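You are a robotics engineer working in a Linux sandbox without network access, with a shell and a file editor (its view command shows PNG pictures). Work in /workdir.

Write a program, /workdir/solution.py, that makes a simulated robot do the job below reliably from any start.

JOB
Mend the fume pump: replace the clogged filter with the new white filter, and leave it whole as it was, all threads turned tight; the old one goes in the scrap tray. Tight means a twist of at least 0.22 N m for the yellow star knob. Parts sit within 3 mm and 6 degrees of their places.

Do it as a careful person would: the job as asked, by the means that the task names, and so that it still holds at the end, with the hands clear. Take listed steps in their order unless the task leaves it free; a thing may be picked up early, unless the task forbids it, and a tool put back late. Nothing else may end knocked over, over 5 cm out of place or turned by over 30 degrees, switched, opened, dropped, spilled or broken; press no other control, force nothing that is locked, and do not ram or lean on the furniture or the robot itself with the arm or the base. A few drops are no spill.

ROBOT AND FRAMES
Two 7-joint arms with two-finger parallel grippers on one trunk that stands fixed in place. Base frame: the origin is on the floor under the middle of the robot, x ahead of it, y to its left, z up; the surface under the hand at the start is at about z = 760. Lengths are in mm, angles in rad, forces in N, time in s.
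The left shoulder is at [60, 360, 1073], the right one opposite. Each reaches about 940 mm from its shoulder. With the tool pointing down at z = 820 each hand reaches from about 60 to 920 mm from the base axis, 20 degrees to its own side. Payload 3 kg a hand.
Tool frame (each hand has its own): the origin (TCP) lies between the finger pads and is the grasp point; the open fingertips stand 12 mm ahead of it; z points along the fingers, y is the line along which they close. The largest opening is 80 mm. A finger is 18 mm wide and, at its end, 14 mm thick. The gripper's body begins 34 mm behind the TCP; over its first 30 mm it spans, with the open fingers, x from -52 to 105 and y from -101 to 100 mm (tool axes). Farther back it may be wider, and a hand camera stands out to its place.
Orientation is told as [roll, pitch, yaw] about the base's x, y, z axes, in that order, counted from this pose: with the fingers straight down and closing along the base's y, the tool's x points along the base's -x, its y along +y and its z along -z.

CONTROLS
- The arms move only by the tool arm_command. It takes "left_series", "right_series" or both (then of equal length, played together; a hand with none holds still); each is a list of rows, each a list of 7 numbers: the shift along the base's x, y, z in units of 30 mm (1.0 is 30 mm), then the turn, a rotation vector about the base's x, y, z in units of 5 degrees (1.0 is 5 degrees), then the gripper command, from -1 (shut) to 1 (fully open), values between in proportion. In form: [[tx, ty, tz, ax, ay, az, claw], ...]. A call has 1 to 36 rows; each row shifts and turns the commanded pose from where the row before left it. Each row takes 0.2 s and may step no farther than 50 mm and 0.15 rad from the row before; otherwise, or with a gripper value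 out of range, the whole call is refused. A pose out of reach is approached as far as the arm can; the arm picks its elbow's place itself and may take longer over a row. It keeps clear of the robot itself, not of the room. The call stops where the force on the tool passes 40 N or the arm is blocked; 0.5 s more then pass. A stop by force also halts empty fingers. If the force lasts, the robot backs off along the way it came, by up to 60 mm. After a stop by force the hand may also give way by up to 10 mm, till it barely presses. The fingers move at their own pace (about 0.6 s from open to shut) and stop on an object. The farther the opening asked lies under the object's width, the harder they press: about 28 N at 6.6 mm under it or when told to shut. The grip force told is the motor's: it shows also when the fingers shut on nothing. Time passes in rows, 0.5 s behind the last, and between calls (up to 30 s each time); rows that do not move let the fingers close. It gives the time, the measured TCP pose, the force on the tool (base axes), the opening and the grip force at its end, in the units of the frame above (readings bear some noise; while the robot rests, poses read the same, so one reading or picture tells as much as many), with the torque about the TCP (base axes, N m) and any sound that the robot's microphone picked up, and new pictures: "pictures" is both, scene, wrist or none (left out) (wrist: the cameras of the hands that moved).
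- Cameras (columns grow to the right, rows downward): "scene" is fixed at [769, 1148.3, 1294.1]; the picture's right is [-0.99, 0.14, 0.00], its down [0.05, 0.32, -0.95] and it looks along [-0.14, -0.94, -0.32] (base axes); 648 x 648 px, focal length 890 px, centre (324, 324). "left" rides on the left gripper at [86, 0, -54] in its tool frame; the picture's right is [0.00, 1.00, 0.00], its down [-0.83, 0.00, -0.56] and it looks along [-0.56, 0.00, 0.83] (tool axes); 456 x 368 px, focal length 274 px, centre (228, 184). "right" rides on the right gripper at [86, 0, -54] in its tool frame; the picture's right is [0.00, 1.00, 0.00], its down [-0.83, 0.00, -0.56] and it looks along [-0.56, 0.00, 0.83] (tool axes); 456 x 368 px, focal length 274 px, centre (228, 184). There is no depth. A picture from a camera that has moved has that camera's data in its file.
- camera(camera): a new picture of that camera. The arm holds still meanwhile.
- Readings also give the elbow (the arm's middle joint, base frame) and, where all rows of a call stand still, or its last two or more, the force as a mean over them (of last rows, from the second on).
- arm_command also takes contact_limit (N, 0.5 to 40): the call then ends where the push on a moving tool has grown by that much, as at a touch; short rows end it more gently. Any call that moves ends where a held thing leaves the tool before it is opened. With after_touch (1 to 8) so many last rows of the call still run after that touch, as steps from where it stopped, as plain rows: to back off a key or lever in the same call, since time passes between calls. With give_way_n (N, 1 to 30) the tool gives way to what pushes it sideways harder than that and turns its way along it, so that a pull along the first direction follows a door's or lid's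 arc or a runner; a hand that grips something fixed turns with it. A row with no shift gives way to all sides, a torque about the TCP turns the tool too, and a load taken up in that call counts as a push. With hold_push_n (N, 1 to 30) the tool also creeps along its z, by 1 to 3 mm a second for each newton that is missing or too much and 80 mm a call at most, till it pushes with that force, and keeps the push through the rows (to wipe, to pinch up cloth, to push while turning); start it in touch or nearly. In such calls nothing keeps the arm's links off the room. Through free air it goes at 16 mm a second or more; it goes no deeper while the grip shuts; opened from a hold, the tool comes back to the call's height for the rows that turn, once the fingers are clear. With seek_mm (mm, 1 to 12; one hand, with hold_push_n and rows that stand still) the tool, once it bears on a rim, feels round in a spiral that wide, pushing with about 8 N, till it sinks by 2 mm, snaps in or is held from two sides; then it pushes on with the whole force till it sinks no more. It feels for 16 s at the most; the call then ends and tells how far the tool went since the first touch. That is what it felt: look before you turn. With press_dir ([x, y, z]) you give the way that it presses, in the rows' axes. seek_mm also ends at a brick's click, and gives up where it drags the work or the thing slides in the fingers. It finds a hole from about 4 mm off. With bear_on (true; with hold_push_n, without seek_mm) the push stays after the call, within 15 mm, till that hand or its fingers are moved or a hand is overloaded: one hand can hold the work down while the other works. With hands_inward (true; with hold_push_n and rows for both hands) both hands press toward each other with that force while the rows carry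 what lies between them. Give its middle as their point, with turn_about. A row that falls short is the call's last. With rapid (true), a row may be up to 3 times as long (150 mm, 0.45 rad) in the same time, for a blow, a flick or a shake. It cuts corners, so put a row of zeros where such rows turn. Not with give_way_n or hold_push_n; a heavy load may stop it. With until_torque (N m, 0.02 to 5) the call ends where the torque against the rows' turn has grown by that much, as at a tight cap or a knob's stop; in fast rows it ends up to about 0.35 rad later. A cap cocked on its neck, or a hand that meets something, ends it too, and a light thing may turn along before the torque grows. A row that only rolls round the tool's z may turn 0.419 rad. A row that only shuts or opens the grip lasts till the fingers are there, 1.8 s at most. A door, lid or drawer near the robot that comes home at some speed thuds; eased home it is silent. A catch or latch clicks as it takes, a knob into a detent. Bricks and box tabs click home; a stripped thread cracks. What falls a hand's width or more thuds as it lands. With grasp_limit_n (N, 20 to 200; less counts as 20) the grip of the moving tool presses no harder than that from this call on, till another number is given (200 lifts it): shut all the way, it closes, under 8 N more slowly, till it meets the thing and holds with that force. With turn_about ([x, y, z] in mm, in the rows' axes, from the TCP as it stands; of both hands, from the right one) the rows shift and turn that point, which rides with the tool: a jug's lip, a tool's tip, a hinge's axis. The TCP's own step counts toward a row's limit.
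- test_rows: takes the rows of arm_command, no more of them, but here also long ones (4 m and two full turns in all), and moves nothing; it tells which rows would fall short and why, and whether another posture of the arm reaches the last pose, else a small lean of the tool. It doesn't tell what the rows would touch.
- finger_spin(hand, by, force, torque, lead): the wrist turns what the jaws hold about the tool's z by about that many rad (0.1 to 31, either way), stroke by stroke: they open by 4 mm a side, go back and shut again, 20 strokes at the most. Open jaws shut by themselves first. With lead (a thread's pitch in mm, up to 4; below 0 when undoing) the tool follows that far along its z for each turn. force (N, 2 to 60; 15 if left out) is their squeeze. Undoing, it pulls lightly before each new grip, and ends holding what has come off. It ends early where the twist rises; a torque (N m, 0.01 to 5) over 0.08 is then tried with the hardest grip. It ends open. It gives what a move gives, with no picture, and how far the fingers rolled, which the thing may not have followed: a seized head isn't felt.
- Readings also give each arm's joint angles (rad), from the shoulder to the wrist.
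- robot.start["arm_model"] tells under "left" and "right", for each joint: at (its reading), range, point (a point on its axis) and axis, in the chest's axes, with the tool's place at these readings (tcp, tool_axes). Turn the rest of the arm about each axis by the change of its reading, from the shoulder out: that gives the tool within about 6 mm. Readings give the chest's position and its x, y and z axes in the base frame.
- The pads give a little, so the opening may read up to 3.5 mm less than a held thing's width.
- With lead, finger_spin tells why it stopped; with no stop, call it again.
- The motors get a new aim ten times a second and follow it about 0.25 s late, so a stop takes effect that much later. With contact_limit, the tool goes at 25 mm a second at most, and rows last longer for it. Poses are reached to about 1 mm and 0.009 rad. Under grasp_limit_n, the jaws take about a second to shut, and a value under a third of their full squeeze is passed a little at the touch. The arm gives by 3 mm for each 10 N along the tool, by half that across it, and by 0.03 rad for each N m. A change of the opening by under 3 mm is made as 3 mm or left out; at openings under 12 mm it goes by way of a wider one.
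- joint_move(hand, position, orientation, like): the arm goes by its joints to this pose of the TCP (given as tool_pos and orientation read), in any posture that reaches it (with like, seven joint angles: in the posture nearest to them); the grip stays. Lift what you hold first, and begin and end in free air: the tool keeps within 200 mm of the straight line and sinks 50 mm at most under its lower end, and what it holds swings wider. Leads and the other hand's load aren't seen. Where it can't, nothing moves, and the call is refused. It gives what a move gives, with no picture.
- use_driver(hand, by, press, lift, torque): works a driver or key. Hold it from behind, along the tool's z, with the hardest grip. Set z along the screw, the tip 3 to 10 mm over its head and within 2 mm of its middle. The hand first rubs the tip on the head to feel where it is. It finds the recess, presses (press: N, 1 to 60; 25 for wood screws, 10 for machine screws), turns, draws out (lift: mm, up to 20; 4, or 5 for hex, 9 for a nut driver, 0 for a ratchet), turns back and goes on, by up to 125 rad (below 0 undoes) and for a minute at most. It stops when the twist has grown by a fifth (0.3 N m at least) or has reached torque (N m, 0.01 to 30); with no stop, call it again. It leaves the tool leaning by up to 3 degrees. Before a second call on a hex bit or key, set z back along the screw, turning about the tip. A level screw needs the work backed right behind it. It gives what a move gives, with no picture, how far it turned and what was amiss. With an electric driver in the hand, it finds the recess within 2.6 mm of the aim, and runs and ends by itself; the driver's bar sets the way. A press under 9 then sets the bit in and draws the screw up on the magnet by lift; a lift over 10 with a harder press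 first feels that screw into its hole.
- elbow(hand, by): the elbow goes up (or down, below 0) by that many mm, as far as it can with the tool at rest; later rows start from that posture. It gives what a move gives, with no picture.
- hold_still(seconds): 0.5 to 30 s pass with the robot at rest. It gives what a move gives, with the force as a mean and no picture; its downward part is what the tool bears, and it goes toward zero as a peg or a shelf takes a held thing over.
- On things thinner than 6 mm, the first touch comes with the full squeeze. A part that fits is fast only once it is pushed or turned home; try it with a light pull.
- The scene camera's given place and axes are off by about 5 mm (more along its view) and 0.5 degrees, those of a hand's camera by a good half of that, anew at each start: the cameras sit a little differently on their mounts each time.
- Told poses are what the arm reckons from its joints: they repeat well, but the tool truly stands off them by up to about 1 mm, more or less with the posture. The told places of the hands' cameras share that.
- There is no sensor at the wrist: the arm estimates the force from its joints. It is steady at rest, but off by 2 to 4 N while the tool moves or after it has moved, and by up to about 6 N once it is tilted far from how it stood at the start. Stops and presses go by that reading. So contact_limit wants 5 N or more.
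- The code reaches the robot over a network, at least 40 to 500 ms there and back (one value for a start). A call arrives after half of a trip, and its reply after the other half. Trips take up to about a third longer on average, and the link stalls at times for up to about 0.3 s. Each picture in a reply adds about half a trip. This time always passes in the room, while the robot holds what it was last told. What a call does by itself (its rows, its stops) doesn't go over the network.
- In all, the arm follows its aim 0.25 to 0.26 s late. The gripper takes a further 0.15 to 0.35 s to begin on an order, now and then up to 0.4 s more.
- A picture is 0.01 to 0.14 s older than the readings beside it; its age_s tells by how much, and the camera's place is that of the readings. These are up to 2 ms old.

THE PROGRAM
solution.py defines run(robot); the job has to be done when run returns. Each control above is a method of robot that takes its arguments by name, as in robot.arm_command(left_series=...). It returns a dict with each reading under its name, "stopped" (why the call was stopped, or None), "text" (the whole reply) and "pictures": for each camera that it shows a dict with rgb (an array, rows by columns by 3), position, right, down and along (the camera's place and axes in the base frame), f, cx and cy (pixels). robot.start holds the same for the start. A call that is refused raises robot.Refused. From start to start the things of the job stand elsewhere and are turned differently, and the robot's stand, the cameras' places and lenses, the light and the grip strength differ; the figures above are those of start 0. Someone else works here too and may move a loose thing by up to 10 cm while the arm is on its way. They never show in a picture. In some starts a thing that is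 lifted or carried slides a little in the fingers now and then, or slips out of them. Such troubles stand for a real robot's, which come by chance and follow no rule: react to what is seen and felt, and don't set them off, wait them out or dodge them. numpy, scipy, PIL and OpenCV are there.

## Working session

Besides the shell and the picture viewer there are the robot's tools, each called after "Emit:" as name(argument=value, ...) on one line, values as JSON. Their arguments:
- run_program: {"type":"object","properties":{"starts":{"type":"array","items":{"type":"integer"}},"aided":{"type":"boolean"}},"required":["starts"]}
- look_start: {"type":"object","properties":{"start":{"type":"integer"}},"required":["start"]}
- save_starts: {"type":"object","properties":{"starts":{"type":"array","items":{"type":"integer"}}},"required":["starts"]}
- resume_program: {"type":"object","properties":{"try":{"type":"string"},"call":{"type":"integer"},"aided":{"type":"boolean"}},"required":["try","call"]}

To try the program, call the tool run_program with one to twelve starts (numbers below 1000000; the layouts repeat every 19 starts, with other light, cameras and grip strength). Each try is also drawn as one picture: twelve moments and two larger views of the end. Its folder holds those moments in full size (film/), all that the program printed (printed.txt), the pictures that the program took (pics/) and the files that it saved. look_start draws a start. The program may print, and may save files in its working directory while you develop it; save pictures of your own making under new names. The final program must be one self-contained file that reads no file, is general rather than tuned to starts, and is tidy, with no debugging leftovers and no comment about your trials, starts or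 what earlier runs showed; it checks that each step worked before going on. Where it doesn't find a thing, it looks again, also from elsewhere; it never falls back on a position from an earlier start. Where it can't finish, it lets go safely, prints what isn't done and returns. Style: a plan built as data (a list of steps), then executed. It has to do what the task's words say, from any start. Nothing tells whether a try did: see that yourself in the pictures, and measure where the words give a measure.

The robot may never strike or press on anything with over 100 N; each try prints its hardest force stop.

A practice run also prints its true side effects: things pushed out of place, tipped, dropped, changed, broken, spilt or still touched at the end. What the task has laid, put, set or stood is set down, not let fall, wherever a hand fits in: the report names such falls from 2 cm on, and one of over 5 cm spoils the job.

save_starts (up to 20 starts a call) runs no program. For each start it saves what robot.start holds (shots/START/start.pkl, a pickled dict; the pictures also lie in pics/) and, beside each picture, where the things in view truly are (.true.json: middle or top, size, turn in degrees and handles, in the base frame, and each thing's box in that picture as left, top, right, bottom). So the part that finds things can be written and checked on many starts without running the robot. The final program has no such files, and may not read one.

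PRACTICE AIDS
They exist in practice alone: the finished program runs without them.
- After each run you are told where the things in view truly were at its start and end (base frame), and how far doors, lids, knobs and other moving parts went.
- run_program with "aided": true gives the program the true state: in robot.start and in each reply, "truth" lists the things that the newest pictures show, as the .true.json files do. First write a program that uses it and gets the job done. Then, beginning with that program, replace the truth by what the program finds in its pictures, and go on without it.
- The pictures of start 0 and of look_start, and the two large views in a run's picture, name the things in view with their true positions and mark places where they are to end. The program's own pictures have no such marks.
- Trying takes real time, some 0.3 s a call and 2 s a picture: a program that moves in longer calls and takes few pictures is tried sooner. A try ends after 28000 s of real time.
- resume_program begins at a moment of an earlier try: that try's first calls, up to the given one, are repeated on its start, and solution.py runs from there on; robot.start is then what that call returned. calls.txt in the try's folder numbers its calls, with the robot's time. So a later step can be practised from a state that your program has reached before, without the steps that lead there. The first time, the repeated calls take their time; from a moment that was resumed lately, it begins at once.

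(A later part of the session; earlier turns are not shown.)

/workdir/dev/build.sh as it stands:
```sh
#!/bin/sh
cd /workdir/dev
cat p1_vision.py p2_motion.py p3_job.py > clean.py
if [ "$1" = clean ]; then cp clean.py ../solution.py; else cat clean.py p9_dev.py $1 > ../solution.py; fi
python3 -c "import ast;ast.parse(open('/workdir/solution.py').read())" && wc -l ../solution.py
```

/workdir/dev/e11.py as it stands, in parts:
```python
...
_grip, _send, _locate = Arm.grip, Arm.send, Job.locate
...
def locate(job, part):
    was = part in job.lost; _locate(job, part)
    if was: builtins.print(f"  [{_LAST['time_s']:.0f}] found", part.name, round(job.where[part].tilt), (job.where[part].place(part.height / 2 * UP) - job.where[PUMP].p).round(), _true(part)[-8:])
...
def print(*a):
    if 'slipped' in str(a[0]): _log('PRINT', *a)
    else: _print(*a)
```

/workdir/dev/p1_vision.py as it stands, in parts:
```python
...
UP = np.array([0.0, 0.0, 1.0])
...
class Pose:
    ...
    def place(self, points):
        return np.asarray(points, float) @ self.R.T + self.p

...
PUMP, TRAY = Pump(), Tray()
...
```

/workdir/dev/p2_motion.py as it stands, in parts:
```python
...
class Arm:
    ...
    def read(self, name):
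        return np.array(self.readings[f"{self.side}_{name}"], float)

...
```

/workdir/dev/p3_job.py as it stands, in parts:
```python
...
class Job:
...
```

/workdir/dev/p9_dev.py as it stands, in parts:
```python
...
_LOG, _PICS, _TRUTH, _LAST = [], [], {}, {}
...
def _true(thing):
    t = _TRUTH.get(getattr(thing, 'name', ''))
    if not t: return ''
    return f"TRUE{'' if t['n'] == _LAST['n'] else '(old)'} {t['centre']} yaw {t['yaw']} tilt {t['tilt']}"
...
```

```bash
cd /workdir/dev; sed -n 1,340p p3_job.py
```

```text
# ---------------------------------------------------------------- the job

SEEN, FOUND = 0.45, 0.58     # ratings that count where a thing is expected, and anywhere else
HOVER = 45.0                 # height over a grip from which the last look is taken
SURVEY_HEIGHT = 1090.0
LOOKOUTS = grid((660, 480, 860), (-80, 250, -420), (BENCH,))
ROUND_ABOUT = np.array([(0, 0, 0), (0, -160, 0), (0, 160, 0), (130, 0, 0), (0, -340, 0)])
ANY_LEAN = (0, 15, -15, 22, 30, -30, -40, -48)
THREAD = 2200.0              # about as far as the knob turns from the start of its thread till it is home
LAST_STRETCH = 500.0         # so far from home the knob is turned on in short steps
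TIGHT = 0.38                 # twist to turn the knob to: well over what is asked, as the readings are noisy


class Gauge:
    """Judges the twist on the knob from the noisy readings at the ends of the strokes."""

    def __init__(self):
        self.readings = [0.0]
        self.stops = 0         # strokes in a row that the robot has stopped; their readings tell nothing

    def read(self, arm):
        self.stops = self.stops + 1 if arm.stopped else 0
        if not arm.stopped:
            self.readings.append(arm.read("ft_torque")[2])

    def mean(self, count):
        """The mean of the last readings, over that of the knob running free."""
        return np.sum(self.readings[-count:]) / count - np.clip(np.median(self.readings), 0, 0.15)

    @property
    def rising(self):
        return self.stops > 0 or max(self.mean(1), self.mean(2), self.mean(3)) > 0.13

    @property
    def tight(self):
        return self.mean(2) > TIGHT + 0.15 or self.mean(4) > TIGHT or self.mean(8) > TIGHT - 0.07


class Job:
    def __init__(self, robot):
        self.arms = [Arm(robot, "right"), Arm(robot, "left")]
        self.at_work = set(self.arms)
        self.ready = set()     # the hands whose cameras are calibrated
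        self.where = {}        # the pose of each thing whose place is known and that is in no hand
        self.lost = {}         # the place where each missing part was last
        self.bench = np.empty((0, 3))   # free places on the bench: x, y and the room round them
        self.unwound = 0.0     # how far the knob is turned back from home
        self.on_thread = True
        self.failures = 0      # of the present step

    # -- what is where

    def seat(self, part):
        """The pose of a part on the stud."""
        rise = PUMP.pitch * np.clip(self.unwound, 0, THREAD) / 360 if part is KNOB else 0
        return self.where[PUMP].shifted((part.seat + rise) * UP)

    def goal(self, part):
        return self.where[TRAY].shifted(TRAY.floor * UP) if part is OLD else self.seat(part)

    def on_stud(self, place):
        return apart(place, self.where[PUMP].p) < 25 and place[2] > BENCH + PUMP.top + 2

    def seated(self, part):
        return part in self.where and self.on_stud(self.where[part].p)

    def in_tray(self, part):
        middle = self.where[TRAY].local(self.where[part].place(part.height / 2 * UP)) if part in self.where else None
        return middle is not None and np.all(np.abs(middle) < TRAY.inside)

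    def holder(self, part):
        return next((arm for arm in self.arms if arm.held is part), None)

    def parts(self, but=None):
        """The poses of all the parts whose place is known, in a hand or not."""
        poses = {thing: pose for thing, pose in self.where.items() if isinstance(thing, Part)}
        poses.update({arm.held: arm.load for arm in self.arms if arm.held})
        return {part: pose for part, pose in poses.items() if part is not but}

    def note(self, base, pose, trust=0.5):
        """Takes over a new sighting of the pump or the tray, together with the parts that it bears."""
        old = self.where[base]
        if apart(old.p, pose.p) < 2.5:
            pose = upright(old.p + trust * (pose.p - old.p), BENCH, pose.heading)
        borne = filter(self.seated if base is PUMP else self.in_tray, self.parts())
        self.where.update({part: pose @ old.inverse() @ self.where[part] for part in borne})
        self.where[base] = pose

    # -- getting about

    def safe_height(self, arm, part=None):
        """The height of the tool point at which the hand and its load pass over everything."""
        part = part or arm.held
        if part is None:
            return BENCH + KNOB.seat + KNOB.height + 30
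        hang = arm.tool.p[2] - arm.foot if part is arm.held else part.grip_height
        return BENCH + PUMP.height + hang + 22

    def go_over(self, arm, goal):
        here = arm.stance
        dip = max(stance.p[2] - stance.underside[:, 2].min() for stance in (here, goal))
        z = max(self.safe_height(arm), BENCH + PUMP.height + dip + 18)
        if apart(here.p, goal.p) < 12 and abs(here.yaw - goal.yaw) < 15:
            arm.move(goal)
        else:
            arm.move(*[stance.at_least(z) for stance in (here, goal) if stance.p[2] < z - 2], goal)

    def travel(self, arm, goal):
        """Brings a hand to a stance over the top of everything, with the other hand out of the way."""
        for other in self.at_work - {arm}:
            self.go_over(other, other.home)
        self.at_work = {arm}
        if arm.wound_up and apart(arm.tool.p, goal.p) > 12:
            self.go_over(arm, arm.home)
            arm.unwind()
        self.go_over(arm, goal)

    def nearest_arms(self, place):
        """The hands in order of preference for a place; one that holds a part stays in charge."""
        return sorted(self.arms, key=lambda arm: (arm.held is None, apart(arm.shoulder, place) - 50 * arm.sense))

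    # -- looking

    def survey(self, place):
        arm = self.nearest_arms(place)[0]
        self.travel(arm, arm.watching(at_height(place, BENCH), SURVEY_HEIGHT))
        return arm.look()

    def search(self, thing, places, allowed):
        """Looks for a standing thing from above each of the places in turn, till it is found."""
        rests = [upright((0, 0), BENCH, heading) for heading in headings(thing)]
        for place in places:
            pose, rating = seek_wide([self.survey(place).past(self.parts(but=thing))], thing, rests, allowed)
            if rating > (SEEN if thing is PUMP else FOUND):
                return pose
        raise Trouble(f"the {thing.name} is nowhere to be seen")

    def look_round(self, part, place):
        """Looks at a place from two sides for a part that may lie in any way.  Gives its pose and the rating."""
        arm, views = self.nearest_arms(place)[0], []
        if arm not in self.ready:
            self.prepare(arm)
        for swing in (-35, 65):
            yaw = arm.bearing(place) + arm.sense * swing
            self.travel(arm, arm.watching(at_height(place, BENCH + 30), 1030, yaw, slant=27))
            views.append(arm.look())
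        loose = {other: pose for other, pose in self.parts().items() if not self.seated(other)}
        return seek_fallen(views, part, place, self.where[PUMP], loose)

    def locate(self, part, last):
        """The pose of a part that has been moved or has fallen; it is sought where it was last, then round about."""
        for place in last + ROUND_ABOUT:
            pose, rating = self.look_round(part, place)
            if rating > SEEN and apart(pose.p, place) > 90:
                pose, rating = self.look_round(part, pose.p)
            if rating > FOUND:
                pose = upright(pose.p, pose.p[2], pose.heading) if pose.tilt < 7 else pose
                gap = lowest(part, pose) - BENCH
                return pose.shifted(-gap * UP) if gap < 1.5 else pose
        raise Trouble(f"the {part.name} is nowhere to be seen")

    def find_lost(self):
        for part, last in list(self.lost.items()):
            self.where[part] = self.locate(part, last)
            del self.lost[part]

    def look_afresh(self, part):
        self.lost[part] = self.where.pop(part).p
        self.find_lost()

    def sight_base(self, view, base):
        """Tells whether a picture shows the pump or the tray about where it was, and notes its place."""
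        pose, rating = seek_near(view.past(self.parts()), base, self.where[base])
        if rating > SEEN:
            self.note(base, pose)
        return rating > SEEN

    def find_base_again(self, base):
        last = self.where[base].p
        self.note(base, self.search(base, last + ROUND_ABOUT, lambda places: apart(places, last) < 170))

    def sight(self, arm, part):
        """Checks in a close look whether a part is about where it should be; if not, finds it again."""
        view, before = arm.look(), self.where[part]
        pump_seen = self.seated(part) and self.sight_base(view, PUMP)
        pose, rating = seek_near(view, part, self.where[part])
        if rating > SEEN - 0.12 * pump_seen:
            centred = pump_seen and part.bore < 5 and pose.tilt < 1 and apart(pose.p, self.where[PUMP].p) < 3
            self.where[part] = upright(self.where[PUMP].p, pose.p[2], pose.heading) if centred else pose
            return apart(before.p, pose.p) < 8
        if self.seated(part) and not pump_seen:
            self.find_base_again(PUMP)
        if apart(self.where[part].p, before.p) < 8:
            self.look_afresh(part)
        return False

    def sight_held(self, arm):
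        """Checks how the part lies between the fingers.  Gives the picture."""
        view = arm.look()
        pose, rating = seek_held(view, arm.held, arm.load)
        if rating > SEEN:
            arm.in_hand = arm.tool.inverse() @ pose
        return view

    def approach(self, arm, base):
        """Carries the held part up to the pump or the tray, and checks where both are."""
        for _ in range(3):
            lean = arm.carrying(arm.load.p, 0).lean
            self.travel(arm, arm.watching(self.where[base].place(base.mark), self.safe_height(arm),
                                          lean=lean, slant=max(lean, 0) + base.slant))
            if self.sight_base(self.sight_held(arm), base):
                return
            self.find_base_again(base)
        raise Trouble(f"the {base.name} does not stay in its place")

    def calibrate_hand(self, arm):
        """Learns how the hand's camera sits on its mount, from views of the pump from several sides."""
        label = self.where[PUMP].place((-5, 50, PUMP.top))
        stack = [part for part in (KNOB, COVER, DISC, OLD) if self.seated(part)]
        top = [part for part in stack[:1] if np.linalg.norm(self.where[part].p - self.seat(part).p) < 1.5]
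        sightings = []
        for swing, z in ((165, 985), (15, 1010), (-60, 975), (110, 1020), (-20, 1000)):
            yaw, lean = arm.bearing(label) + arm.sense * swing, 6 if swing < 90 else -15
            self.travel(arm, arm.watching(label, z, yaw, lean, slant=22 + lean))
            picture = arm.look()
            for thing in (PUMP, *top):
                view = picture.past(self.parts()) if thing is PUMP else picture
                pose, rating = seek_near(view, thing, self.where[thing], 18)
                if rating < SEEN - 0.06:
                    break
                sightings.append((view, thing, pose))
            if sum(thing is PUMP for _, thing, _ in sightings) == 3:
                arm.mount, pose = calibrate(sightings)
                self.note(PUMP, pose, trust=1)
                return
        self.find_base_again(PUMP)
        raise Trouble("the pump is not clearly seen from all sides")

    def prepare(self, arm):
        """Gets a hand ready for work: calibrates its camera and maps the free bench on its side of the pump."""
        self.calibrate_hand(arm)
        self.travel(arm, arm.watching(self.where[PUMP].p + (0, -100 - 300 * arm.sense, 0), SURVEY_HEIGHT))
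        self.bench = np.r_[self.bench, free_bench(arm.look())]
        self.ready.add(arm)

    # -- choosing how to stand

    def handy_yaw(self, arm, place):
        """The yaw to prefer over a place; it changes from try to try."""
        return arm.bearing(place) + arm.sense * (0, 0, 50, -40)[self.failures % 4]

    def low_over_clutter(self, stance):
        """Tells whether the hand's body comes close to the bench where that is not known to be free."""
        low = stance.underside[stance.underside[:, 2] < BENCH + 20]
        return any(np.all(apart(self.bench, point) > 5) for point in low)

    def first_clear(self, arm, part, stances, pose):
        """The first of the stances for a part at a pose that is in reach and clear of all things, or None."""
        on_stud, z = self.on_stud(pose.p), self.safe_height(arm, part)
        points = [there.place(thing.solid) for thing, there in self.where.items()
                  if thing is not part and not (on_stud and self.seated(thing))]
        points = np.concatenate(points if on_stud else points + [self.where[PUMP].place(PUMP.stud)])
        beside = points[points[:, 2] > lowest(part, pose) + 3]
        spread = min(part.width(pose.upside_down) + 26, 80) / 2 + 18
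        fingers = ((-12, -spread, -34), (12, spread, FINGERTIP))
        return next((stance for stance in sorted(stances, key=self.low_over_clutter)
                     if arm.reaches(stance, stance.at_least(z)) and stance.underside[:, 2].min() > BENCH + 6
                     and stance.clearance(points, HAND_BODY) > 7 and stance.clearance(beside, fingers) > 4), None)

    def grip_stance(self, arm, part, pose, leans, yaw=None):
        """The handiest stance in which to take a part at a pose, or None.

        A part on its side is taken across its axis, the knob best by its flats, and an overturned part by its foot.
        """
        def awkwardness(stance):
            in_hand = stance.pose.inverse() @ pose
            lean = righting_lean(in_hand)
            lean, wish = (wrap(180 - lean), 15) if pose.upside_down else (lean, part.leans[0])
            tilt_left = abs(lean - bearable(lean, BENCH + part.grip_height))
            return max(tilt_left - 10, 0) + 0.25 * abs(stance.lean) + 0.3 * abs(lean - wish) \
                + 80 * abs(in_hand.R[1, 2]) + 0.01 * abs(stance.yaw - yaw) + 40 * (stance.yaw not in square)

        yaw = self.handy_yaw(arm, pose.p) if yaw is None else yaw
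        yaws = square = arm.yaws(pose.p)
        on_side = 35 < pose.tilt < 160
        if on_side or part is KNOB:
            first, period = (direction(pose.R[:, 2]), 180) if on_side else (pose.heading, 60)
            square = np.arange(yaws[0] + (first - yaws[0]) % period, yaws[-1], period)
            yaws = square if on_side else np.r_[square, yaws]
        point = pose.place((part.foot_grip - FINGERTIP if pose.upside_down else part.grip_height) * UP)
        stances = [Stance(point, angle, lean).at_least(lowest(part, pose) + 16.5) for lean in leans for angle in yaws]
        stances = [stance for stance in stances if stance.clearance(pose.place(part.solid), HAND_BODY) > 3]
        return self.first_clear(arm, part, sorted(stances, key=awkwardness), pose)

    def put_stance(self, arm, place, yaw=None):
        """A stance in which the held part stands at a place, or None."""
        yaw = self.handy_yaw(arm, place) if yaw is None else yaw
        stances = (arm.carrying(place, angle) for angle in sorted(arm.yaws(place), key=lambda angle: abs(angle - yaw)))
        return self.first_clear(arm, arm.held, stances, upright(place, place[2]))

    def stroke_range(self, arm, lean):
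        """The lowest and highest yaw between which a hand can turn the knob, a whole number of lobes apart."""
        place = at_height(self.where[PUMP].p, BENCH + KNOB.seat + KNOB.grip_height)
        yaws = [yaw for yaw in arm.yaws(place) if arm.reaches(Stance(place, yaw, lean))] or [0]
        return yaws[0], yaws[0] + (yaws[-1] - yaws[0] + 1) // 60 * 60

    def choose_grip(self, part, pose, goal=None):
        """The hand and stance with which to take a part at a pose (and bring it straight to a goal), or None."""
        if goal:
            choices = [(lean,) for lean in part.leans if pose.tilt < 3]
        else:
            choices = [part.leans if self.on_stud(pose.p) else ANY_LEAN]
        for arm in self.nearest_arms((goal or pose).p):
            for leans in choices:
                stance = self.grip_stance(arm, part, pose, leans)
                if stance and (not goal or self.grip_stance(arm, part, goal, leans)
                               and (part is not KNOB or np.ptp(self.stroke_range(arm, *leans)) > 100)):
                    return arm, stance
        return None

    def parking(self, arm):
        """A place on free bench for the held part, from which it can go on to its goal."""
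        part, room = arm.held, self.bench[:, 2]
        cost = apart(self.bench, self.where[PUMP].p) + 4 * np.maximum(95 - room, 0)
        cost += 100 * (arm.sense * (self.bench[:, 1] - self.where[PUMP].p[1]) > 0)
        free = (room > 55) & (arm.sense * self.bench[:, 1] < 250)
        for thing, pose in self.where.items():
            if not self.seated(thing):
                cost += 4 * np.maximum(70 + part.height + thing.height - apart(self.bench, pose.p), 0)
                free &= apart(self.bench, pose.p) > part.radius + thing.radius + 45
        for xy in self.bench[free][np.argsort(cost[free])][::5]:
            pose = upright(xy, BENCH)
            if self.put_stance(arm, pose.p) and self.choose_grip(part, pose, self.goal(part)):
                return pose.p
        raise Trouble(f"there is no free place for the {part.name}")

    # -- taking and letting go
```

```bash
cd /workdir/dev; sed -n 341,660p p3_job.py; cat p9_dev.py; cat e11.py
```

```text
    def take(self, part, goal=None):
        """Closes a hand on a part, after a close look at it; gives that hand."""
        for _ in range(6):
            pose = self.where[part]
            arm, stance = self.choose_grip(part, pose, goal) or (None, None)
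            if arm is None:
                self.make_room(part)
                continue
            unready = set(self.arms if pose.upside_down else [arm]) - self.ready
            if unready:
                self.prepare(unready.pop())
                continue
            arm.opening = min(part.width(pose.upside_down) + 26, 80)
            self.travel(arm, stance.raised(HOVER))
            stance = self.sight(arm, part) and self.grip_stance(arm, part, self.where[part], [stance.lean], stance.yaw)
            if stance:
                self.travel(arm, stance.raised(HOVER - 15))
                if not arm.feel(stance.p[2], force=8):
                    raise Trouble(f"the hand met something on its way down to the {part.name}")
                self.grip(arm, part)
                return arm
        raise Trouble(f"the {part.name} does not stay in its place")

    def make_room(self, part):
        """Sets aside a loose part that is in the way of a part that no hand can take."""
        for other, pose in sorted(self.parts(but=part).items(), key=lambda item: apart(item[1].p, self.where[part].p)):
            loose = not (self.seated(other) or self.in_tray(other))
            if self.failures and loose and apart(pose.p, self.where[part].p) < 140 and self.choose_grip(other, pose):
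                return self.set_aside(other)
        raise Trouble(f"no hand can take the {part.name} as it lies")

    def grip(self, arm, part):
        arm.grip(part, self.where[part], self.where[part].upside_down)
        del self.where[part]

    def release(self, arm, place):
        """Opens the hand on a part that stands at a place."""
        self.where[arm.held] = upright(place, place[2], arm.load.heading)
        arm.let_go()

    def leave(self, arm, z):
        """Lets go of a part that rests at height z, lifts the hand off it and checks how it stands."""
        part, tilt = arm.held, arm.load.tilt
        self.release(arm, at_height(arm.load.p, z))
        arm.move(arm.stance.raised(HOVER))
        if tilt > 10:
            self.look_afresh(part)
        else:
            self.sight(arm, part)

    def hold(self, part, goal=None):
        """Gives the hand that holds a part clear of the stud, taking the part up first if need be."""
        arm = self.holder(part) or self.take(part, goal)
        rise = BENCH + PUMP.height + 8 - arm.foot
        if self.on_stud(arm.load.p) and rise > 3 and not arm.feel(arm.tool.p[2] + rise, force=10, step=5):
            raise Trouble(f"the {part.name} does not come off the stud")
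        return arm

    def turn_over(self, giver):
        """Passes a part that is held by its foot to the other hand, fingertips to fingertips.  Gives that hand."""
        part, taker = giver.held, next(arm for arm in self.arms if arm is not giver)
        offer = Stance(at_height(self.where[PUMP].p + (-60, -150, 0), 1050), 90 * giver.sense, 90)
        self.travel(giver, replace(offer, lean=0))
        giver.move(offer)
        meet = Stance(giver.load.place(max(part.grip_height, part.foot_grip + FINGERTIP + 3) * UP), -offer.yaw, 90)
        self.at_work.add(taker)
        taker.opening = part.grip_width + 26
        taker.move(replace(meet.backed_off(140), lean=0), meet.backed_off(140), meet.backed_off(30))
        taker.play(taker.stance.towards(meet, 4), contact_limit=8)
        taker.grip(part, giver.load)
        giver.let_go()
        giver.move(offer.backed_off(60))
        self.travel(taker, replace(meet, lean=righting_lean(taker.in_hand)))
        return taker

    def line_up(self, arm, place, rise, yaw=None):
        """Holds the part upright so far over a place, however it lies in the fingers.  Gives the picture taken."""
        def go(rise, yaw):
            stance = self.put_stance(arm, place, yaw)
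            if stance is None:
                raise Trouble(f"the {arm.held.name} cannot be brought to its place as it is held")
            self.travel(arm, stance.raised(rise))

        go(rise + 12, yaw)
        view = self.sight_held(arm)
        go(rise, arm.stance.yaw)
        return view

    def lower(self, arm, z, slack=0.0):
        """Lowers the held part till it rests, and tells whether its foot is then down at height z."""
        return arm.feel(arm.tool.p[2] + z + slack - arm.foot, below=slack + 8) and bool(arm.stopped)

    def set_down(self, arm, z):
        if not self.lower(arm, z, slack=8):
            raise Trouble(f"the {arm.held.name} does not come to rest where it should")
        self.leave(arm, z)

    def put_on_stud(self, arm, yaw=None):
        """Lowers the held part over the stud until it rests on its seat."""
        self.approach(arm, PUMP)
        seat = self.seat(arm.held).p
        self.line_up(arm, seat, BENCH + PUMP.height + 10 - seat[2], yaw)
        for _ in range(3):
            if self.lower(arm, seat[2]):
                return
            if not arm.stopped:
                break
            self.sight_held(arm)
            if arm.load.p[2] > seat[2] + 2.5:
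                arm.send([arm.aim] * 2, hold_push_n=8, seek_mm=4, press_dir=[0, 0, -1])
            if abs(arm.load.p[2] - seat[2]) < 2.5:
                return
        raise Trouble(f"the {arm.held.name} does not go down the stud to its seat")

    def fetch(self, part):
        """Gives the hand that holds a part for its goal.  If need be, the part is first stood on free bench."""
        if self.holder(part) or not self.choose_grip(part, self.where[part], self.goal(part)):
            self.set_aside(part)
        return self.hold(part, self.goal(part))

    # -- turning the knob

    def knob_lean(self, arm):
        return next(lean for lean in KNOB.leans if np.ptp(self.stroke_range(arm, lean)) > 100 or lean == KNOB.leans[-1])

    def stroke(self, arm, by, **options):
        """Turns the held knob on its thread, giving way to the stud.  A long stroke also shows where that is."""
        before = arm.tool.p
        turned = arm.twist(by, give_way_n=2, **options)
        self.unwound += turned
        if abs(turned) > 100:
            self.note(PUMP, upright((before + arm.tool.p) / 2, BENCH, self.where[PUMP].heading))

    def regrip(self, arm, yaw):
        """Lets go of the knob on the stud, turns the hand by whole lobes towards a yaw and takes the knob again."""
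        here, seat = arm.stance.yaw, self.seat(KNOB).p
        self.release(arm, seat)
        arm.twist(np.copysign((abs(yaw - here) + 5) // 60 * 60, yaw - here),
                  Stance(seat + KNOB.grip_height * UP, here, self.knob_lean(arm)))
        self.grip(arm, KNOB)

    def lifts_off(self, arm):
        """Pulls lightly at the knob; it stays in the raised hand if it is off its thread."""
        start = arm.stance
        self.on_thread = not arm.feel(start.p[2] + 14, force=6, step=1.5)
        if self.on_thread:
            arm.move(start)
        else:
            self.unwound = THREAD
        return not self.on_thread

    def start_thread(self, arm):
        """Sets the held knob on the stud and turns it under a light push until its thread has caught."""
        low, high = self.stroke_range(arm, self.knob_lean(arm))
        self.put_on_stud(arm, high)
        self.stroke(arm, max(low - arm.stance.yaw, -150), rate=6, hold_push_n=4, until_torque=0.35)
        if self.lifts_off(arm):
            raise Trouble(f"the {KNOB.name} has not caught the thread")

    # -- the steps of the plan

    def find(self, thing):
        """Finds one of the things that stand about at the start."""
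        if thing is PUMP:
            self.where = {PUMP: self.search(PUMP, LOOKOUTS, lambda places: places[:, 0] > 0)}
            self.where.update({part: self.seat(part) for part in (OLD, DISC, COVER, KNOB)})
            for arm in self.arms:
                arm.back = self.where[PUMP].p[0] + 180
            self.prepare(self.arms[0])
            return
        pump = self.where[PUMP].p
        sides = [pump + (0, -230, 0), pump + (0, 230, 0)][::1 if thing is NEW else -1]
        self.where[thing] = self.search(thing, [*sides, *LOOKOUTS],
                                        lambda places: (apart(places, pump) > 70) & (apart(places, pump) < 450))

    def unscrew(self, knob):
        if not self.holder(knob) and not self.seated(knob):
            self.on_thread, self.unwound = False, THREAD
            return
        arm = self.holder(knob) or self.take(knob, self.seat(knob))
        low, high = self.stroke_range(arm, self.knob_lean(arm))
        for _ in range(int(2 * THREAD / max(high - low, 60))):
            self.stroke(arm, high - arm.stance.yaw)
            if self.unwound > THREAD - 200 and self.lifts_off(arm):
                return
            self.regrip(arm, low)
        raise Trouble(f"the {knob.name} does not come off its thread")

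    def set_aside(self, part):
        """Stands a part upright on free bench.  One that lies on its side may need more than one go."""
        for _ in range(4):
            arm = self.hold(part)
            if arm.by_foot:
                arm = self.turn_over(arm)
            self.line_up(arm, self.parking(arm), 35)
            self.set_down(arm, BENCH)
            if self.where[part].tilt < 3:
                return
        raise Trouble(f"the {part.name} does not stand upright")

    def discard(self, part):
        if not self.in_tray(part):
            arm = self.fetch(part)
            self.approach(arm, TRAY)
            view = self.line_up(arm, self.goal(part).p, 40)
            if seek_near(view.past(self.parts()), TRAY, self.where[TRAY])[1] < SEEN:
                raise Trouble(f"the {TRAY.name} is not under the {part.name}")
            self.set_down(arm, BENCH + TRAY.floor)
        if not self.in_tray(part):
            raise Trouble(f"the {part.name} is not in the {TRAY.name}")

    def install(self, part):
        arm = self.fetch(part)
        self.put_on_stud(arm)
        self.leave(arm, self.seat(part).p[2])
        if np.linalg.norm(self.where[part].p - self.seat(part).p) > 3 or self.where[part].tilt > 5:
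            raise Trouble(f"the {part.name} does not sit in its place")

    def screw_on(self, knob):
        if not self.on_thread:
            self.start_thread(self.fetch(knob))
        arm = self.holder(knob) or self.take(knob, self.seat(knob))
        low, high = self.stroke_range(arm, self.knob_lean(arm))
        gauge = Gauge()
        while not gauge.tight:
            if self.unwound < -THREAD / 2 or gauge.stops > 12:
                raise Trouble(f"the {knob.name} does not come tight")
            if arm.stance.yaw < low + 5:
                self.regrip(arm, high)
            if gauge.rising:   # the hand no longer gives way, so that it keeps the pump in its place
                self.unwound += arm.twist(-4, until_torque=0.35)
            else:
                self.stroke(arm, -min(max(20, self.unwound - LAST_STRETCH), arm.stance.yaw - low), until_torque=0.35)
            gauge.read(arm)
        if self.unwound > LAST_STRETCH:
            self.unscrew(knob)
            raise Trouble(f"the {knob.name} went tight before it was home")
        self.leave(arm, self.seat(knob).p[2])

    def let_go(self, _):
        """Puts down whatever is in a hand, and gives up what is lost."""
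        self.lost.clear()
        for arm in self.arms:
            if arm.held is KNOB and self.on_thread:
                self.release(arm, self.seat(KNOB).p)
            elif arm.held and self.failures < 2:
                self.set_aside(arm.held)
            elif arm.held:
                arm.feel(BENCH)
                self.release(arm, arm.load.p)

    def withdraw(self, _):
        for arm in self.at_work:
            self.go_over(arm, arm.home)

    # -- carrying out a plan

    def recover(self):
        """Gets the empty hands clear and finds what has been lost, ready for another try."""
        for arm in self.at_work:
            if arm.has_lost_hold():
                self.lost[arm.held], arm.held = arm.tool.p, None
            if not arm.held:
                arm.jaws(80)
                arm.move(arm.stance.at_least(self.safe_height(arm)))
        self.find_lost()

    def carry_out(self, plan):
        """Takes the steps in their order, each up to five times.  Gives those that are left undone."""
        for number, step in enumerate(plan):
            for self.failures in range(5):
                try:
                    if self.failures:
                        self.recover()
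                    step.action(self, step.thing)
                    break
                except Trouble as trouble:
                    print(f"Trouble with the step '{step.aim}': {trouble}.")
            else:
                return plan[number:]
        return []


Step = namedtuple("Step", "aim action thing")

PLAN = [
    Step("find the pump", Job.find, PUMP),
    Step("find the scrap tray", Job.find, TRAY),
    Step("find the new filter", Job.find, NEW),
    Step("unscrew the knob", Job.unscrew, KNOB),
    Step("set the knob aside", Job.set_aside, KNOB),
    Step("set the cover aside", Job.set_aside, COVER),
    Step("set the clamp disc aside", Job.set_aside, DISC),
    Step("put the clogged filter in the scrap tray", Job.discard, OLD),
    Step("fit the new filter", Job.install, NEW),
    Step("put the clamp disc back", Job.install, DISC),
    Step("put the cover back", Job.install, COVER),
    Step("screw the knob on tight", Job.screw_on, KNOB),
]
RETREAT = [
    Step("put down what is held", Job.let_go, None),
    Step("take the hands away", Job.withdraw, None),
]


def run(robot):
    job = Job(robot)
    undone = job.carry_out(PLAN) + job.carry_out(RETREAT)
    print("Not done: " + "; ".join(step.aim for step in undone) + "." if undone else "The pump is mended.")


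# ================================================================ development logging
import pickle, traceback, builtins, zlib, io, time as _time
_LOG, _PICS, _TRUTH, _LAST = [], [], {}, {}
np.set_printoptions(suppress=True, precision=1, linewidth=200)
def _log(*a): _LOG.append(f"[{_LAST.get('time_s', 0):.1f} #{_LAST.get('n', 0)}] " + " ".join(str(x) for x in a))
def _take(r):
    _LAST['time_s'] = r['time_s']; _LAST['n'] = _LAST.get('n', -1) + 1
    t = r.get('truth')
    if t:
        if isinstance(t, dict): t = t.get('things', t)
        for x in t:
            if 'centre' in x: _TRUTH[x['name']] = dict(x, n=_LAST['n'])
def _true(thing):
    t = _TRUTH.get(getattr(thing, 'name', ''))
    if not t: return ''
    return f"TRUE{'' if t['n'] == _LAST['n'] else '(old)'} {t['centre']} yaw {t['yaw']} tilt {t['tilt']}"
class _Robot:
    def __init__(s, r): s.r = r; s.start = r.start; s.Refused = r.Refused; _take(r.start)
    def __getattr__(s, name):
        f = getattr(s.r, name)
        def call(**kw):
            if name == 'joint_move':
                r = f(**kw); _take(r); h = kw['hand']; _log('  UNWIND', h, r[h + '_tool_pos'], r[h + '_joint angles'], r['stopped']); builtins.print('unwind', h); return r
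            h = kw.get('camera') or ('left' if 'left_series' in kw else 'right')
            goal = [a.aim.p for a in _LAST['job'].arms if a.side == h][0] + 30 * np.sum(kw[h + '_series'], 0)[:3]
            r = f(**kw); _take(r)
            if kw.get('pictures') == 'wrist':
                p = dict(r['pictures'][h]); p['rgb'] = cv2.imencode('.png', np.asarray(p['rgb']))[1].tobytes()
                _PICS.append(dict(n=_LAST['n'], side=h, picture=p, truth=dict(_TRUTH), mount=[a.mount for a in _LAST['job'].arms if a.side == h][0],
                                  where={k.name: (v.R, v.p.copy()) for k, v in {**_LAST['job'].where, **_LAST['job'].parts()}.items()},
                                  **{k: r[h + '_' + k] for k in ('tool_pos', 'orientation', 'finger_gap')}))
                _log('  pic', len(_PICS) - 1, h, r[h + '_tool_pos'], 'gap', r[h + '_finger_gap'])
            else:
                opts = {k: v for k, v in kw.items() if k not in ('left_series', 'right_series', 'pictures')}
                extra = r['text'].split('chest axes')[1].split(']]')[1].strip()[:200] if 'chest axes' in r['text'] else ''
                _log('  ', h[0], len(kw.get(h + '_series', [])), opts or '', r[h + '_tool_pos'], np.degrees(r[h + '_orientation']), 'F', r[h + '_force'], 'T', r[h + '_ft_torque'][2], 'gap', r[h + '_finger_gap'], 'J', np.array(r[h + '_joint angles'])[[0, 1, 2, 4]], '' if opts else f"e{r[h + '_tool_pos'] - goal}", (r['stopped'] or '')[:90], extra)
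            return r
        return call
def _wrap_seek(name):
    f = globals()[name]
    def g(view, thing, *a, **k):
        t = _time.process_time(); pose, r = f(view, thing, *a, **k)
        c = None if pose is None else pose.place(thing.height / 2 * UP)
        _log(name, thing.name, c, '' if pose is None else f"head {pose.heading:.0f} tilt {pose.tilt:.1f}", f"r={r:.2f} ({_time.process_time() - t:.1f}s)", _true(thing))
        return pose, r
    globals()[name] = g
_seek_wide = seek_wide
for _n in ('seek_near', 'seek_wide', 'seek_held', 'seek_fallen'): _wrap_seek(_n)
_logged_wide = seek_wide
def seek_wide(views, *a): return (_seek_wide if len(views) > 1 else _logged_wide)(views, *a)
_calibrate = calibrate
def calibrate(s):
    m, p = _calibrate(s); _log('CAL', np.round(m, 2).tolist(), p.p, round(p.heading, 1), [t.name[0] for _, t, _ in s], _true(DISC)); return m, p
def _step(step):
    def action(job, thing):
        _LAST['job'] = job; _log('STEP', step.aim); return step.action(job, thing)
    return step._replace(action=action)
PLAN = [_step(s) for s in PLAN]
def print(*a):
    _log('PRINT', *a); builtins.print(f"[{_LAST['time_s']:.0f}]", *a)
_run = run
def run(robot):
    try: _run(_Robot(robot))
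    except BaseException:
        _LOG.append(traceback.format_exc()); builtins.print(traceback.format_exc()[-600:])
    finally:
        open('log.txt', 'w').write('\n'.join(_LOG) + '\n'); pickle.dump(_PICS, open('pics.pkl', 'wb'))

# ---- practice: let parts fall at random moments of their way
_S = dict(rng=None, left=None, count={})
_grip, _send, _locate = Arm.grip, Arm.send, Job.locate
def grip(arm, part, *a):
    _grip(arm, part, *a); job = _LAST['job']
    if _S['rng'] is None: _S['rng'] = np.random.default_rng(int(abs(job.where[PUMP].p[0] * 1000 + job.where[PUMP].heading * 1e4)))
    rng = _S['rng']
    _S['left'] = rng.uniform(50, 420) if rng.random() < 0.75 and _S['count'].get((part, _LAST.get('aim')), 0) < 1 else None
def send(arm, poses, pictures='none', **options):
    job = _LAST.get('job')
    if arm.held and _S['left'] is not None and pictures == 'none' and not (arm.held is KNOB and job.on_thread) and not options.keys() - {'contact_limit'}:
        d = np.cumsum([np.linalg.norm(b.p - a.p) for a, b in zip([arm.aim, *poses], poses)])
        if d[-1] > _S['left']:
            k = int(np.argmax(d > _S['left'])); part = arm.held; _S['left'] = None
            _S['count'][part, _LAST.get('aim')] = 1
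            seq = poses[:k + 1]
            rows = [[*(b.p - a.p) / 30, *Rotation.from_matrix(b.R @ a.R.T).as_rotvec(degrees=True) / 5, -1] for a, b in zip([arm.aim, *seq], seq)]
            rows[-1][6] = min(part.width(arm.by_foot) + 10, 80) / 40 - 1
            arm.command('arm_command', **{f'{arm.side}_series': np.array(rows).tolist()}, pictures='none'); arm.aim = arm.tool
            _log('DROP', part.name, arm.tool.p)
            arm.held = None; arm.jaws(part.width(arm.by_foot) + 12); arm.play(arm.stance.towards(arm.stance.raised(30), 30)); arm.held = part
            return arm.jaws(0)
        _S['left'] -= d[-1]
    return _send(arm, poses, pictures, **options)
def locate(job, part):
    was = part in job.lost; _locate(job, part)
    if was: builtins.print(f"  [{_LAST['time_s']:.0f}] found", part.name, round(job.where[part].tilt), (job.where[part].place(part.height / 2 * UP) - job.where[PUMP].p).round(), _true(part)[-8:])
Arm.grip, Arm.send, Job.locate = grip, send, locate
def _tag(step):
    def action(job, thing):
        _LAST['aim'] = step.aim; return step.action(job, thing)
    return step._replace(action=action)
PLAN = [_tag(s) for s in PLAN]
_print = print
def print(*a):
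    if 'slipped' in str(a[0]): _log('PRINT', *a)
    else: _print(*a)
```

```bash
cd /workdir/dev; cat ed.py; python3 - <<'E'
for f in ('e10.py','e11.py'):
    s=open(f).read()
    i=s.index('def locate(job, part):'); j=s.index('Arm.grip, Arm.send') if 'Arm.grip, Arm.send, Job.locate = grip' in s else None
    j=s.index('\n', s.index('if was', i))+1
    new='''def locate(job, part, last):
    pose = _locate(job, part, last)
    builtins.print(f"  [{_LAST['time_s']:.0f}] found", part.name, round(pose.tilt), (pose.place(part.height / 2 * UP) - job.where[PUMP].p).round(), _true(part)[-8:])
    return pose
'''
    open(f,'w').write(s[:i]+new+s[j:])
E
tail -22 e11.py; ./build.sh; OMP_NUM_THREADS=1 timeout 500 python3 mock.py 0 | tail -5; ./build.sh e11.py
```

```text
s=name=None
def edit(f):
    global s, name
    if name: save()
    name=f; s=open(f).read()
def rep(a,b):
    global s
    assert s.count(a)==1,(s.count(a),a)
    s=s.replace(a,b)
def between(a,b,new):
    global s
    i=s.index(a); j=s.index(b,i); s=s[:i]+new+s[j:]
def save(): open(name,'w').write(s)
            rows = [[*(b.p - a.p) / 30, *Rotation.from_matrix(b.R @ a.R.T).as_rotvec(degrees=True) / 5, -1] for a, b in zip([arm.aim, *seq], seq)]
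            rows[-1][6] = min(part.width(arm.by_foot) + 10, 80) / 40 - 1
            arm.command('arm_command', **{f'{arm.side}_series': np.array(rows).tolist()}, pictures='none'); arm.aim = arm.tool
            _log('DROP', part.name, arm.tool.p)
            arm.held = None; arm.jaws(part.width(arm.by_foot) + 12); arm.play(arm.stance.towards(arm.stance.raised(30), 30)); arm.held = part
            return arm.jaws(0)
        _S['left'] -= d[-1]
    return _send(arm, poses, pictures, **options)
def locate(job, part, last):
    pose = _locate(job, part, last)
    builtins.print(f"  [{_LAST['time_s']:.0f}] found", part.name, round(pose.tilt), (pose.place(part.height / 2 * UP) - job.where[PUMP].p).round(), _true(part)[-8:])
    return pose
Arm.grip, Arm.send, Job.locate = grip, send, locate
def _tag(step):
    def action(job, thing):
        _LAST['aim'] = step.aim; return step.action(job, thing)
    return step._replace(action=action)
PLAN = [_tag(s) for s in PLAN]
_print = print
def print(*a):
    if 'slipped' in str(a[0]): _log('PRINT', *a)
    else: _print(*a)
1514 ../solution.py
release yellow star knob [735.   20.  901.1] -41
grip right yellow star knob [735.   20.  918.1] 199 0
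release yellow star knob [735.   20.  900.9] 115
The pump is mended.
0 [735.  20.] t=541 calls=253 pics=40 tq=0.44 fir(-54,-176)y18l30 dir(-90,-295)y8l0 cor(-55,-455)y-7l0 knr(10,-295)y7l0
1553 ../solution.py
```

Emit:
run_program(starts=[221,222,223,224,225,227], aided=true)

```text
start 221: the program ran to its end; ended at 348 s after 146 calls; force stops 0; side effects: none; picture: runs/022_start221/film.png
truly, at the start (base frame, mm): white filter middle [774.0, -229.0, 782.0], turned 152.0 degrees; clamp disc middle [735.0, -80.0, 877.0], turned -90.0 degrees; clear cover middle [735.0, -80.0, 861.0], turned -90.0 degrees; yellow star knob middle [735.0, -80.0, 912.0], turned -90.0 degrees; clogged filter middle [735.0, -80.0, 848.0], turned -90.0 degrees; scrap tray top [765.0, 165.0, 762.0], turned -90.0 degrees; scrap tray middle [765.0, 165.0, 770.0], turned -90.0 degrees
truly, at the end (base frame, mm): white filter middle [789.0, -327.0, 782.0], turned 154.0 degrees; clamp disc middle [751.0, -159.0, 767.0], turned -82.0 degrees; clear cover middle [738.0, -502.0, 800.0], turned -124.0 degrees; yellow star knob middle [690.0, -337.0, 771.0], turned -118.0 degrees; clogged filter middle [735.0, -80.0, 848.0], turned -90.0 degrees; scrap tray top [765.0, 165.0, 762.0], turned -90.0 degrees
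truly, parts that move: cell tester button slides from 0 (shut) to 7 (open) mm: -0 at the start, -0 to -0 on the way, -0 at the end; parts scale tare button slides from 0 (shut) to 2 (open) mm: -0 at the start, -0 to -0 on the way, -0 at the end; reflow plate dial turns from 0 (shut) to 120 (open) degrees: 0 at the start, 0 to 0 on the way, 0 at the end; cell tester contact slides from 0 (shut) to 7 (open) mm: -0 at the start, -0 to -0 on the way, -0 at the end
  [190] found clear cover 0 [ -0.   0. 100.] 0 tilt 0
  [266] found clamp disc 0 [ 16. -79.   7.] 0 tilt 0
  [297] found white filter 0 [  40. -148.   22.] 0 tilt 0
[338] Trouble with the step 'set the clamp disc aside': no hand can take the clamp disc as it lies.
[342] Trouble with the step 'set the clamp disc aside': no hand can take the clamp disc as it lies.
[345] Trouble with the step 'set the clamp disc aside': no hand can take the clamp disc as it lies.
[348] Not done: set the clamp disc aside; put the clogged filter in the scrap tray; fit the new filter; put the clamp disc back; put the cover back; screw the knob on tight.

start 222: the program ran to its end; ended at 708 s after 328 calls; force stops 0; side effects: none; picture: runs/022_start222/film.png
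truly, at the start (base frame, mm): white filter middle [798.0, -163.0, 782.0], turned 11.0 degrees; clamp disc middle [735.0, 20.0, 877.0], turned -90.0 degrees; clear cover middle [735.0, 20.0, 861.0], turned -90.0 degrees; yellow star knob middle [735.0, 20.0, 912.0], turned -90.0 degrees; clogged filter middle [735.0, 20.0, 848.0], turned -90.0 degrees; scrap tray top [765.0, 265.0, 762.0], turned -90.0 degrees
truly, at the end (base frame, mm): white filter middle [734.0, 18.0, 848.0], turned -18.0 degrees; clamp disc middle [735.0, 18.0, 877.0], turned -85.0 degrees; clear cover middle [735.0, 19.0, 860.0], turned -93.0 degrees; yellow star knob middle [735.0, 19.0, 912.0], turned -55.0 degrees; clogged filter middle [764.0, 267.0, 784.0], turned -70.0 degrees; scrap tray top [765.0, 265.0, 762.0], turned -90.0 degrees
truly, parts that move: cell tester button slides from 0 (shut) to 7 (open) mm: -0 at the start, -0 to -0 on the way, -0 at the end; parts scale tare button slides from 0 (shut) to 2 (open) mm: -0 at the start, -0 to -0 on the way, -0 at the end; reflow plate dial turns from 0 (shut) to 120 (open) degrees: 0 at the start, 0 to 0 on the way, 0 at the end; cell tester contact slides from 0 (shut) to 7 (open) mm: -0 at the start, -0 to -0 on the way, -0 at the end
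  [269] found clogged filter 0 [ 2.  0. 87.] 0 tilt 0
  [366] found white filter 0 [-45. -81.  22.] 0 tilt 0
  [437] found clamp disc 0 [ -49. -554.    7.] 0 tilt 0
  [517] found yellow star knob 0 [ -58. -239.   11.] 0 tilt 0
  [540] found yellow star knob 0 [   3. -162.   11.] 0 tilt 0
[708] The pump is mended.

start 223: the program ran to its end; ended at 482 s after 127 calls; force stops 0; side effects: none; picture: runs/022_start223/film.png
truly, at the start (base frame, mm): white filter middle [632.0, -142.0, 782.0], turned 171.0 degrees; clamp disc middle [685.0, -30.0, 877.0], turned -90.0 degrees; clear cover middle [685.0, -30.0, 861.0], turned -90.0 degrees; yellow star knob middle [685.0, -30.0, 912.0], turned -90.0 degrees; clogged filter middle [685.0, -30.0, 848.0], turned -90.0 degrees; scrap tray top [715.0, 215.0, 762.0], turned -90.0 degrees; hex key middle [815.0, -190.0, 762.0], turned -85.0 degrees; marker pen middle [815.0, -350.0, 769.0], turned -94.0 degrees; scrap tray middle [715.0, 215.0, 770.0], turned -90.0 degrees; fume pump middle [685.0, 7.0, 836.0], turned -90.0 degrees; pasted lamp board middle [880.0, -330.0, 762.0], turned -98.0 degrees
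truly, at the end (base frame, mm): white filter middle [632.0, -142.0, 782.0], turned 171.0 degrees; clamp disc middle [685.0, -31.0, 877.0], turned -90.0 degrees; clear cover middle [919.0, -146.0, 812.0], turned -125.0 degrees; yellow star knob middle [706.0, -271.0, 771.0], turned -112.0 degrees; clogged filter middle [685.0, -31.0, 848.0], turned -90.0 degrees; scrap tray top [715.0, 215.0, 762.0], turned -90.0 degrees
truly, parts that move: cell tester button slides from 0 (shut) to 7 (open) mm: -0 at the start, -0 to -0 on the way, -0 at the end; parts scale tare button slides from 0 (shut) to 2 (open) mm: -0 at the start, -0 to -0 on the way, -0 at the end; reflow plate dial turns from 0 (shut) to 120 (open) degrees: 0 at the start, 0 to 0 on the way, 0 at the end; cell tester contact slides from 0 (shut) to 7 (open) mm: -0 at the start, -0 to -0 on the way, -0 at the end
  [185] found yellow star knob 0 [  20. -242.   11.] 0 tilt 0
  [440] found clear cover 17 [ 234. -116.   51.]  tilt 17
[440] Trouble with the step 'set the cover aside': no hand can take the clear cover as it lies.
[472] Trouble with the step 'set the cover aside': no hand can take the clear cover as it lies.
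[475] Trouble with the step 'set the cover aside': no hand can take the clear cover as it lies.
[478] Trouble with the step 'set the cover aside': no hand can take the clear cover as it lies.
[482] Not done: set the cover aside; set the clamp disc aside; put the clogged filter in the scrap tray; fit the new filter; put the clamp disc back; put the cover back; screw the knob on tight.

start 224: the program ran to its end; ended at 1557 s after 269 calls; force stops 0; side effects: pump cover on the floor; picture: runs/022_start224/film.png
truly, at the start (base frame, mm): white filter middle [694.0, -210.0, 782.0], turned 64.0 degrees; clamp disc middle [735.0, -80.0, 877.0], turned -90.0 degrees; clear cover middle [735.0, -80.0, 861.0], turned -90.0 degrees; yellow star knob middle [735.0, -80.0, 912.0], turned -90.0 degrees; clogged filter middle [735.0, -80.0, 848.0], turned -90.0 degrees; scrap tray top [765.0, 165.0, 762.0], turned -90.0 degrees; scrap tray middle [765.0, 165.0, 770.0], turned -90.0 degrees
truly, at the end (base frame, mm): white filter middle [694.0, -210.0, 782.0], turned 64.0 degrees; clamp disc middle [735.0, -80.0, 877.0], turned -90.0 degrees; yellow star knob middle [642.0, 147.0, 771.0], turned -130.0 degrees; clogged filter middle [735.0, -80.0, 848.0], turned -90.0 degrees; scrap tray top [765.0, 165.0, 762.0], turned -90.0 degrees
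truly, parts that move: cell tester button slides from 0 (shut) to 7 (open) mm: -0 at the start, -0 to -0 on the way, -0 at the end; parts scale tare button slides from 0 (shut) to 2 (open) mm: -0 at the start, -0 to -0 on the way, -0 at the end; reflow plate dial turns from 0 (shut) to 120 (open) degrees: 0 at the start, 0 to 0 on the way, 0 at the end; cell tester contact slides from 0 (shut) to 7 (open) mm: -0 at the start, -0 to -0 on the way, -0 at the end; top drawer unit drawer slides from 0 (shut) to 455 (open) mm: 0 at the start, 0 to 0 on the way, 0 at the end
  [184] found yellow star knob 179 [  33. -464.   11.] tilt 180
[244] Trouble with the step 'set the knob aside': the fingers did not get hold of the yellow star knob.
unwind right
[597] Trouble with the step 'set the cover aside': the clear cover is nowhere to be seen.
[907] Trouble with the step 'set the cover aside': the clear cover is nowhere to be seen.
[1217] Trouble with the step 'set the cover aside': the clear cover is nowhere to be seen.
[1527] Trouble with the step 'set the cover aside': the clear cover is nowhere to be seen.
[1556] Not done: set the cover aside; set the clamp disc aside; put the clogged filter in the scrap tray; fit the new filter; put the clamp disc back; put the cover back; screw the knob on tight.

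start 225: the program ran to its end; ended at 667 s after 277 calls; force stops 0; side effects: none; picture: runs/022_start225/film.png
truly, at the start (base frame, mm): white filter middle [658.0, -195.0, 782.0], turned 65.0 degrees; clamp disc middle [635.0, -30.0, 877.0], turned -90.0 degrees; clear cover middle [635.0, -30.0, 861.0], turned -90.0 degrees; yellow star knob middle [635.0, -30.0, 912.0], turned -90.0 degrees; clogged filter middle [635.0, -30.0, 848.0], turned -90.0 degrees; scrap tray top [665.0, 215.0, 762.0], turned -90.0 degrees; scrap tray middle [665.0, 215.0, 770.0], turned -90.0 degrees; fume pump middle [635.0, 7.0, 836.0], turned -90.0 degrees; cross screwdriver middle [775.0, 210.0, 772.0], turned -87.0 degrees; parts scale tare button middle [784.0, 355.0, 779.0], slid to -0.0 (shut 0.0, open 2.0); pliers middle [842.0, 220.0, 768.0], turned -96.0 degrees; hex key middle [765.0, -190.0, 762.0], turned -85.0 degrees; nut middle [797.0, 81.0, 765.0], turned -90.0 degrees; nut middle [802.0, 66.0, 765.0], turned -70.0 degrees; nut middle [793.0, 53.0, 765.0], turned -50.0 degrees
truly, at the end (base frame, mm): white filter middle [636.0, -30.0, 848.0], turned 80.0 degrees; clamp disc middle [636.0, -30.0, 877.0], turned -141.0 degrees; clear cover middle [636.0, -30.0, 861.0], turned -96.0 degrees; yellow star knob middle [613.0, -100.0, 773.0], turned -2.0 degrees; clogged filter middle [663.0, 218.0, 784.0], turned -4.0 degrees; scrap tray top [665.0, 215.0, 762.0], turned -90.0 degrees
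truly, parts that move: parts scale tare button slides from 0 (shut) to 2 (open) mm: -0 at the start, -0 to -0 on the way, -0 at the end; cell tester button slides from 0 (shut) to 7 (open) mm: -0 at the start, -0 to -0 on the way, -0 at the end; reflow plate dial turns from 0 (shut) to 120 (open) degrees: 0 at the start, 0 to 0 on the way, 0 at the end; cell tester contact slides from 0 (shut) to 7 (open) mm: -0 at the start, -0 to -0 on the way, -0 at the end
  [169] found yellow star knob 0 [-18. -98.  11.] 0 tilt 0
  [203] found white filter 0 [ -68. -289.   22.] 0 tilt 0
  [353] found clogged filter 0 [-70. 186.  22.] 0 tilt 0
  [460] found clamp disc 0 [  54. -267.    7.] 0 tilt 0
  [543] found clear cover 0 [ -37. -354.   40.] 0 tilt 0
[612] Trouble with the step 'screw the knob on tight': the yellow star knob has not caught the thread.
  [653] found yellow star knob 61 [-22. -69.  13.]  tilt 58
[653] Trouble with the step 'screw the knob on tight': no hand can take the yellow star knob as it lies.
[662] Trouble with the step 'screw the knob on tight': no hand can take the yellow star knob as it lies.
[664] Trouble with the step 'screw the knob on tight': no hand can take the yellow star knob as it lies.
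[667] Not done: screw the knob on tight.

start 227: the program ran to its end; ended at 372 s after 131 calls; force stops 0; side effects: none; picture: runs/022_start227/film.png
truly, at the start (base frame, mm): white filter middle [657.0, -217.0, 782.0], turned 6.0 degrees; clamp disc middle [735.0, 20.0, 877.0], turned -90.0 degrees; clear cover middle [735.0, 20.0, 861.0], turned -90.0 degrees; yellow star knob middle [735.0, 20.0, 912.0], turned -90.0 degrees; clogged filter middle [735.0, 20.0, 848.0], turned -90.0 degrees; scrap tray top [765.0, 265.0, 762.0], turned -90.0 degrees; scrap tray middle [765.0, 265.0, 770.0], turned -90.0 degrees; fume pump middle [735.0, 57.0, 836.0], turned -90.0 degrees
truly, at the end (base frame, mm): white filter middle [652.0, -220.0, 782.0], turned 6.0 degrees; clamp disc middle [735.0, 20.0, 877.0], turned -90.0 degrees; clear cover middle [947.0, -59.0, 798.0], turned -81.0 degrees; yellow star knob middle [745.0, -320.0, 771.0], turned 83.0 degrees; clogged filter middle [735.0, 20.0, 848.0], turned -90.0 degrees; scrap tray top [765.0, 265.0, 762.0], turned -90.0 degrees
truly, parts that move: cell tester button slides from 0 (shut) to 7 (open) mm: -0 at the start, -0 to -0 on the way, -0 at the end; parts scale tare button slides from 0 (shut) to 2 (open) mm: -0 at the start, -0 to -0 on the way, -0 at the end; reflow plate dial turns from 0 (shut) to 120 (open) degrees: 0 at the start, 0 to 0 on the way, 0 at the end; cell tester contact slides from 0 (shut) to 7 (open) mm: -0 at the start, -0 to -0 on the way, -0 at the end
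  [192] found yellow star knob 90 [-102. -435.   15.]  tilt 90
  [236] found yellow star knob 64 [  14. -345.   14.]  tilt 58
  [337] found clear cover 90 [211. -77.  35.]  tilt 90
[337] Trouble with the step 'set the cover aside': no hand can take the clear cover as it lies.
[364] Trouble with the step 'set the cover aside': no hand can take the clear cover as it lies.
[366] Trouble with the step 'set the cover aside': no hand can take the clear cover as it lies.
[368] Trouble with the step 'set the cover aside': no hand can take the clear cover as it lies.
[372] Not done: set the cover aside; set the clamp disc aside; put the clogged filter in the scrap tray; fit the new filter; put the clamp disc back; put the cover back; screw the knob on tight.
```

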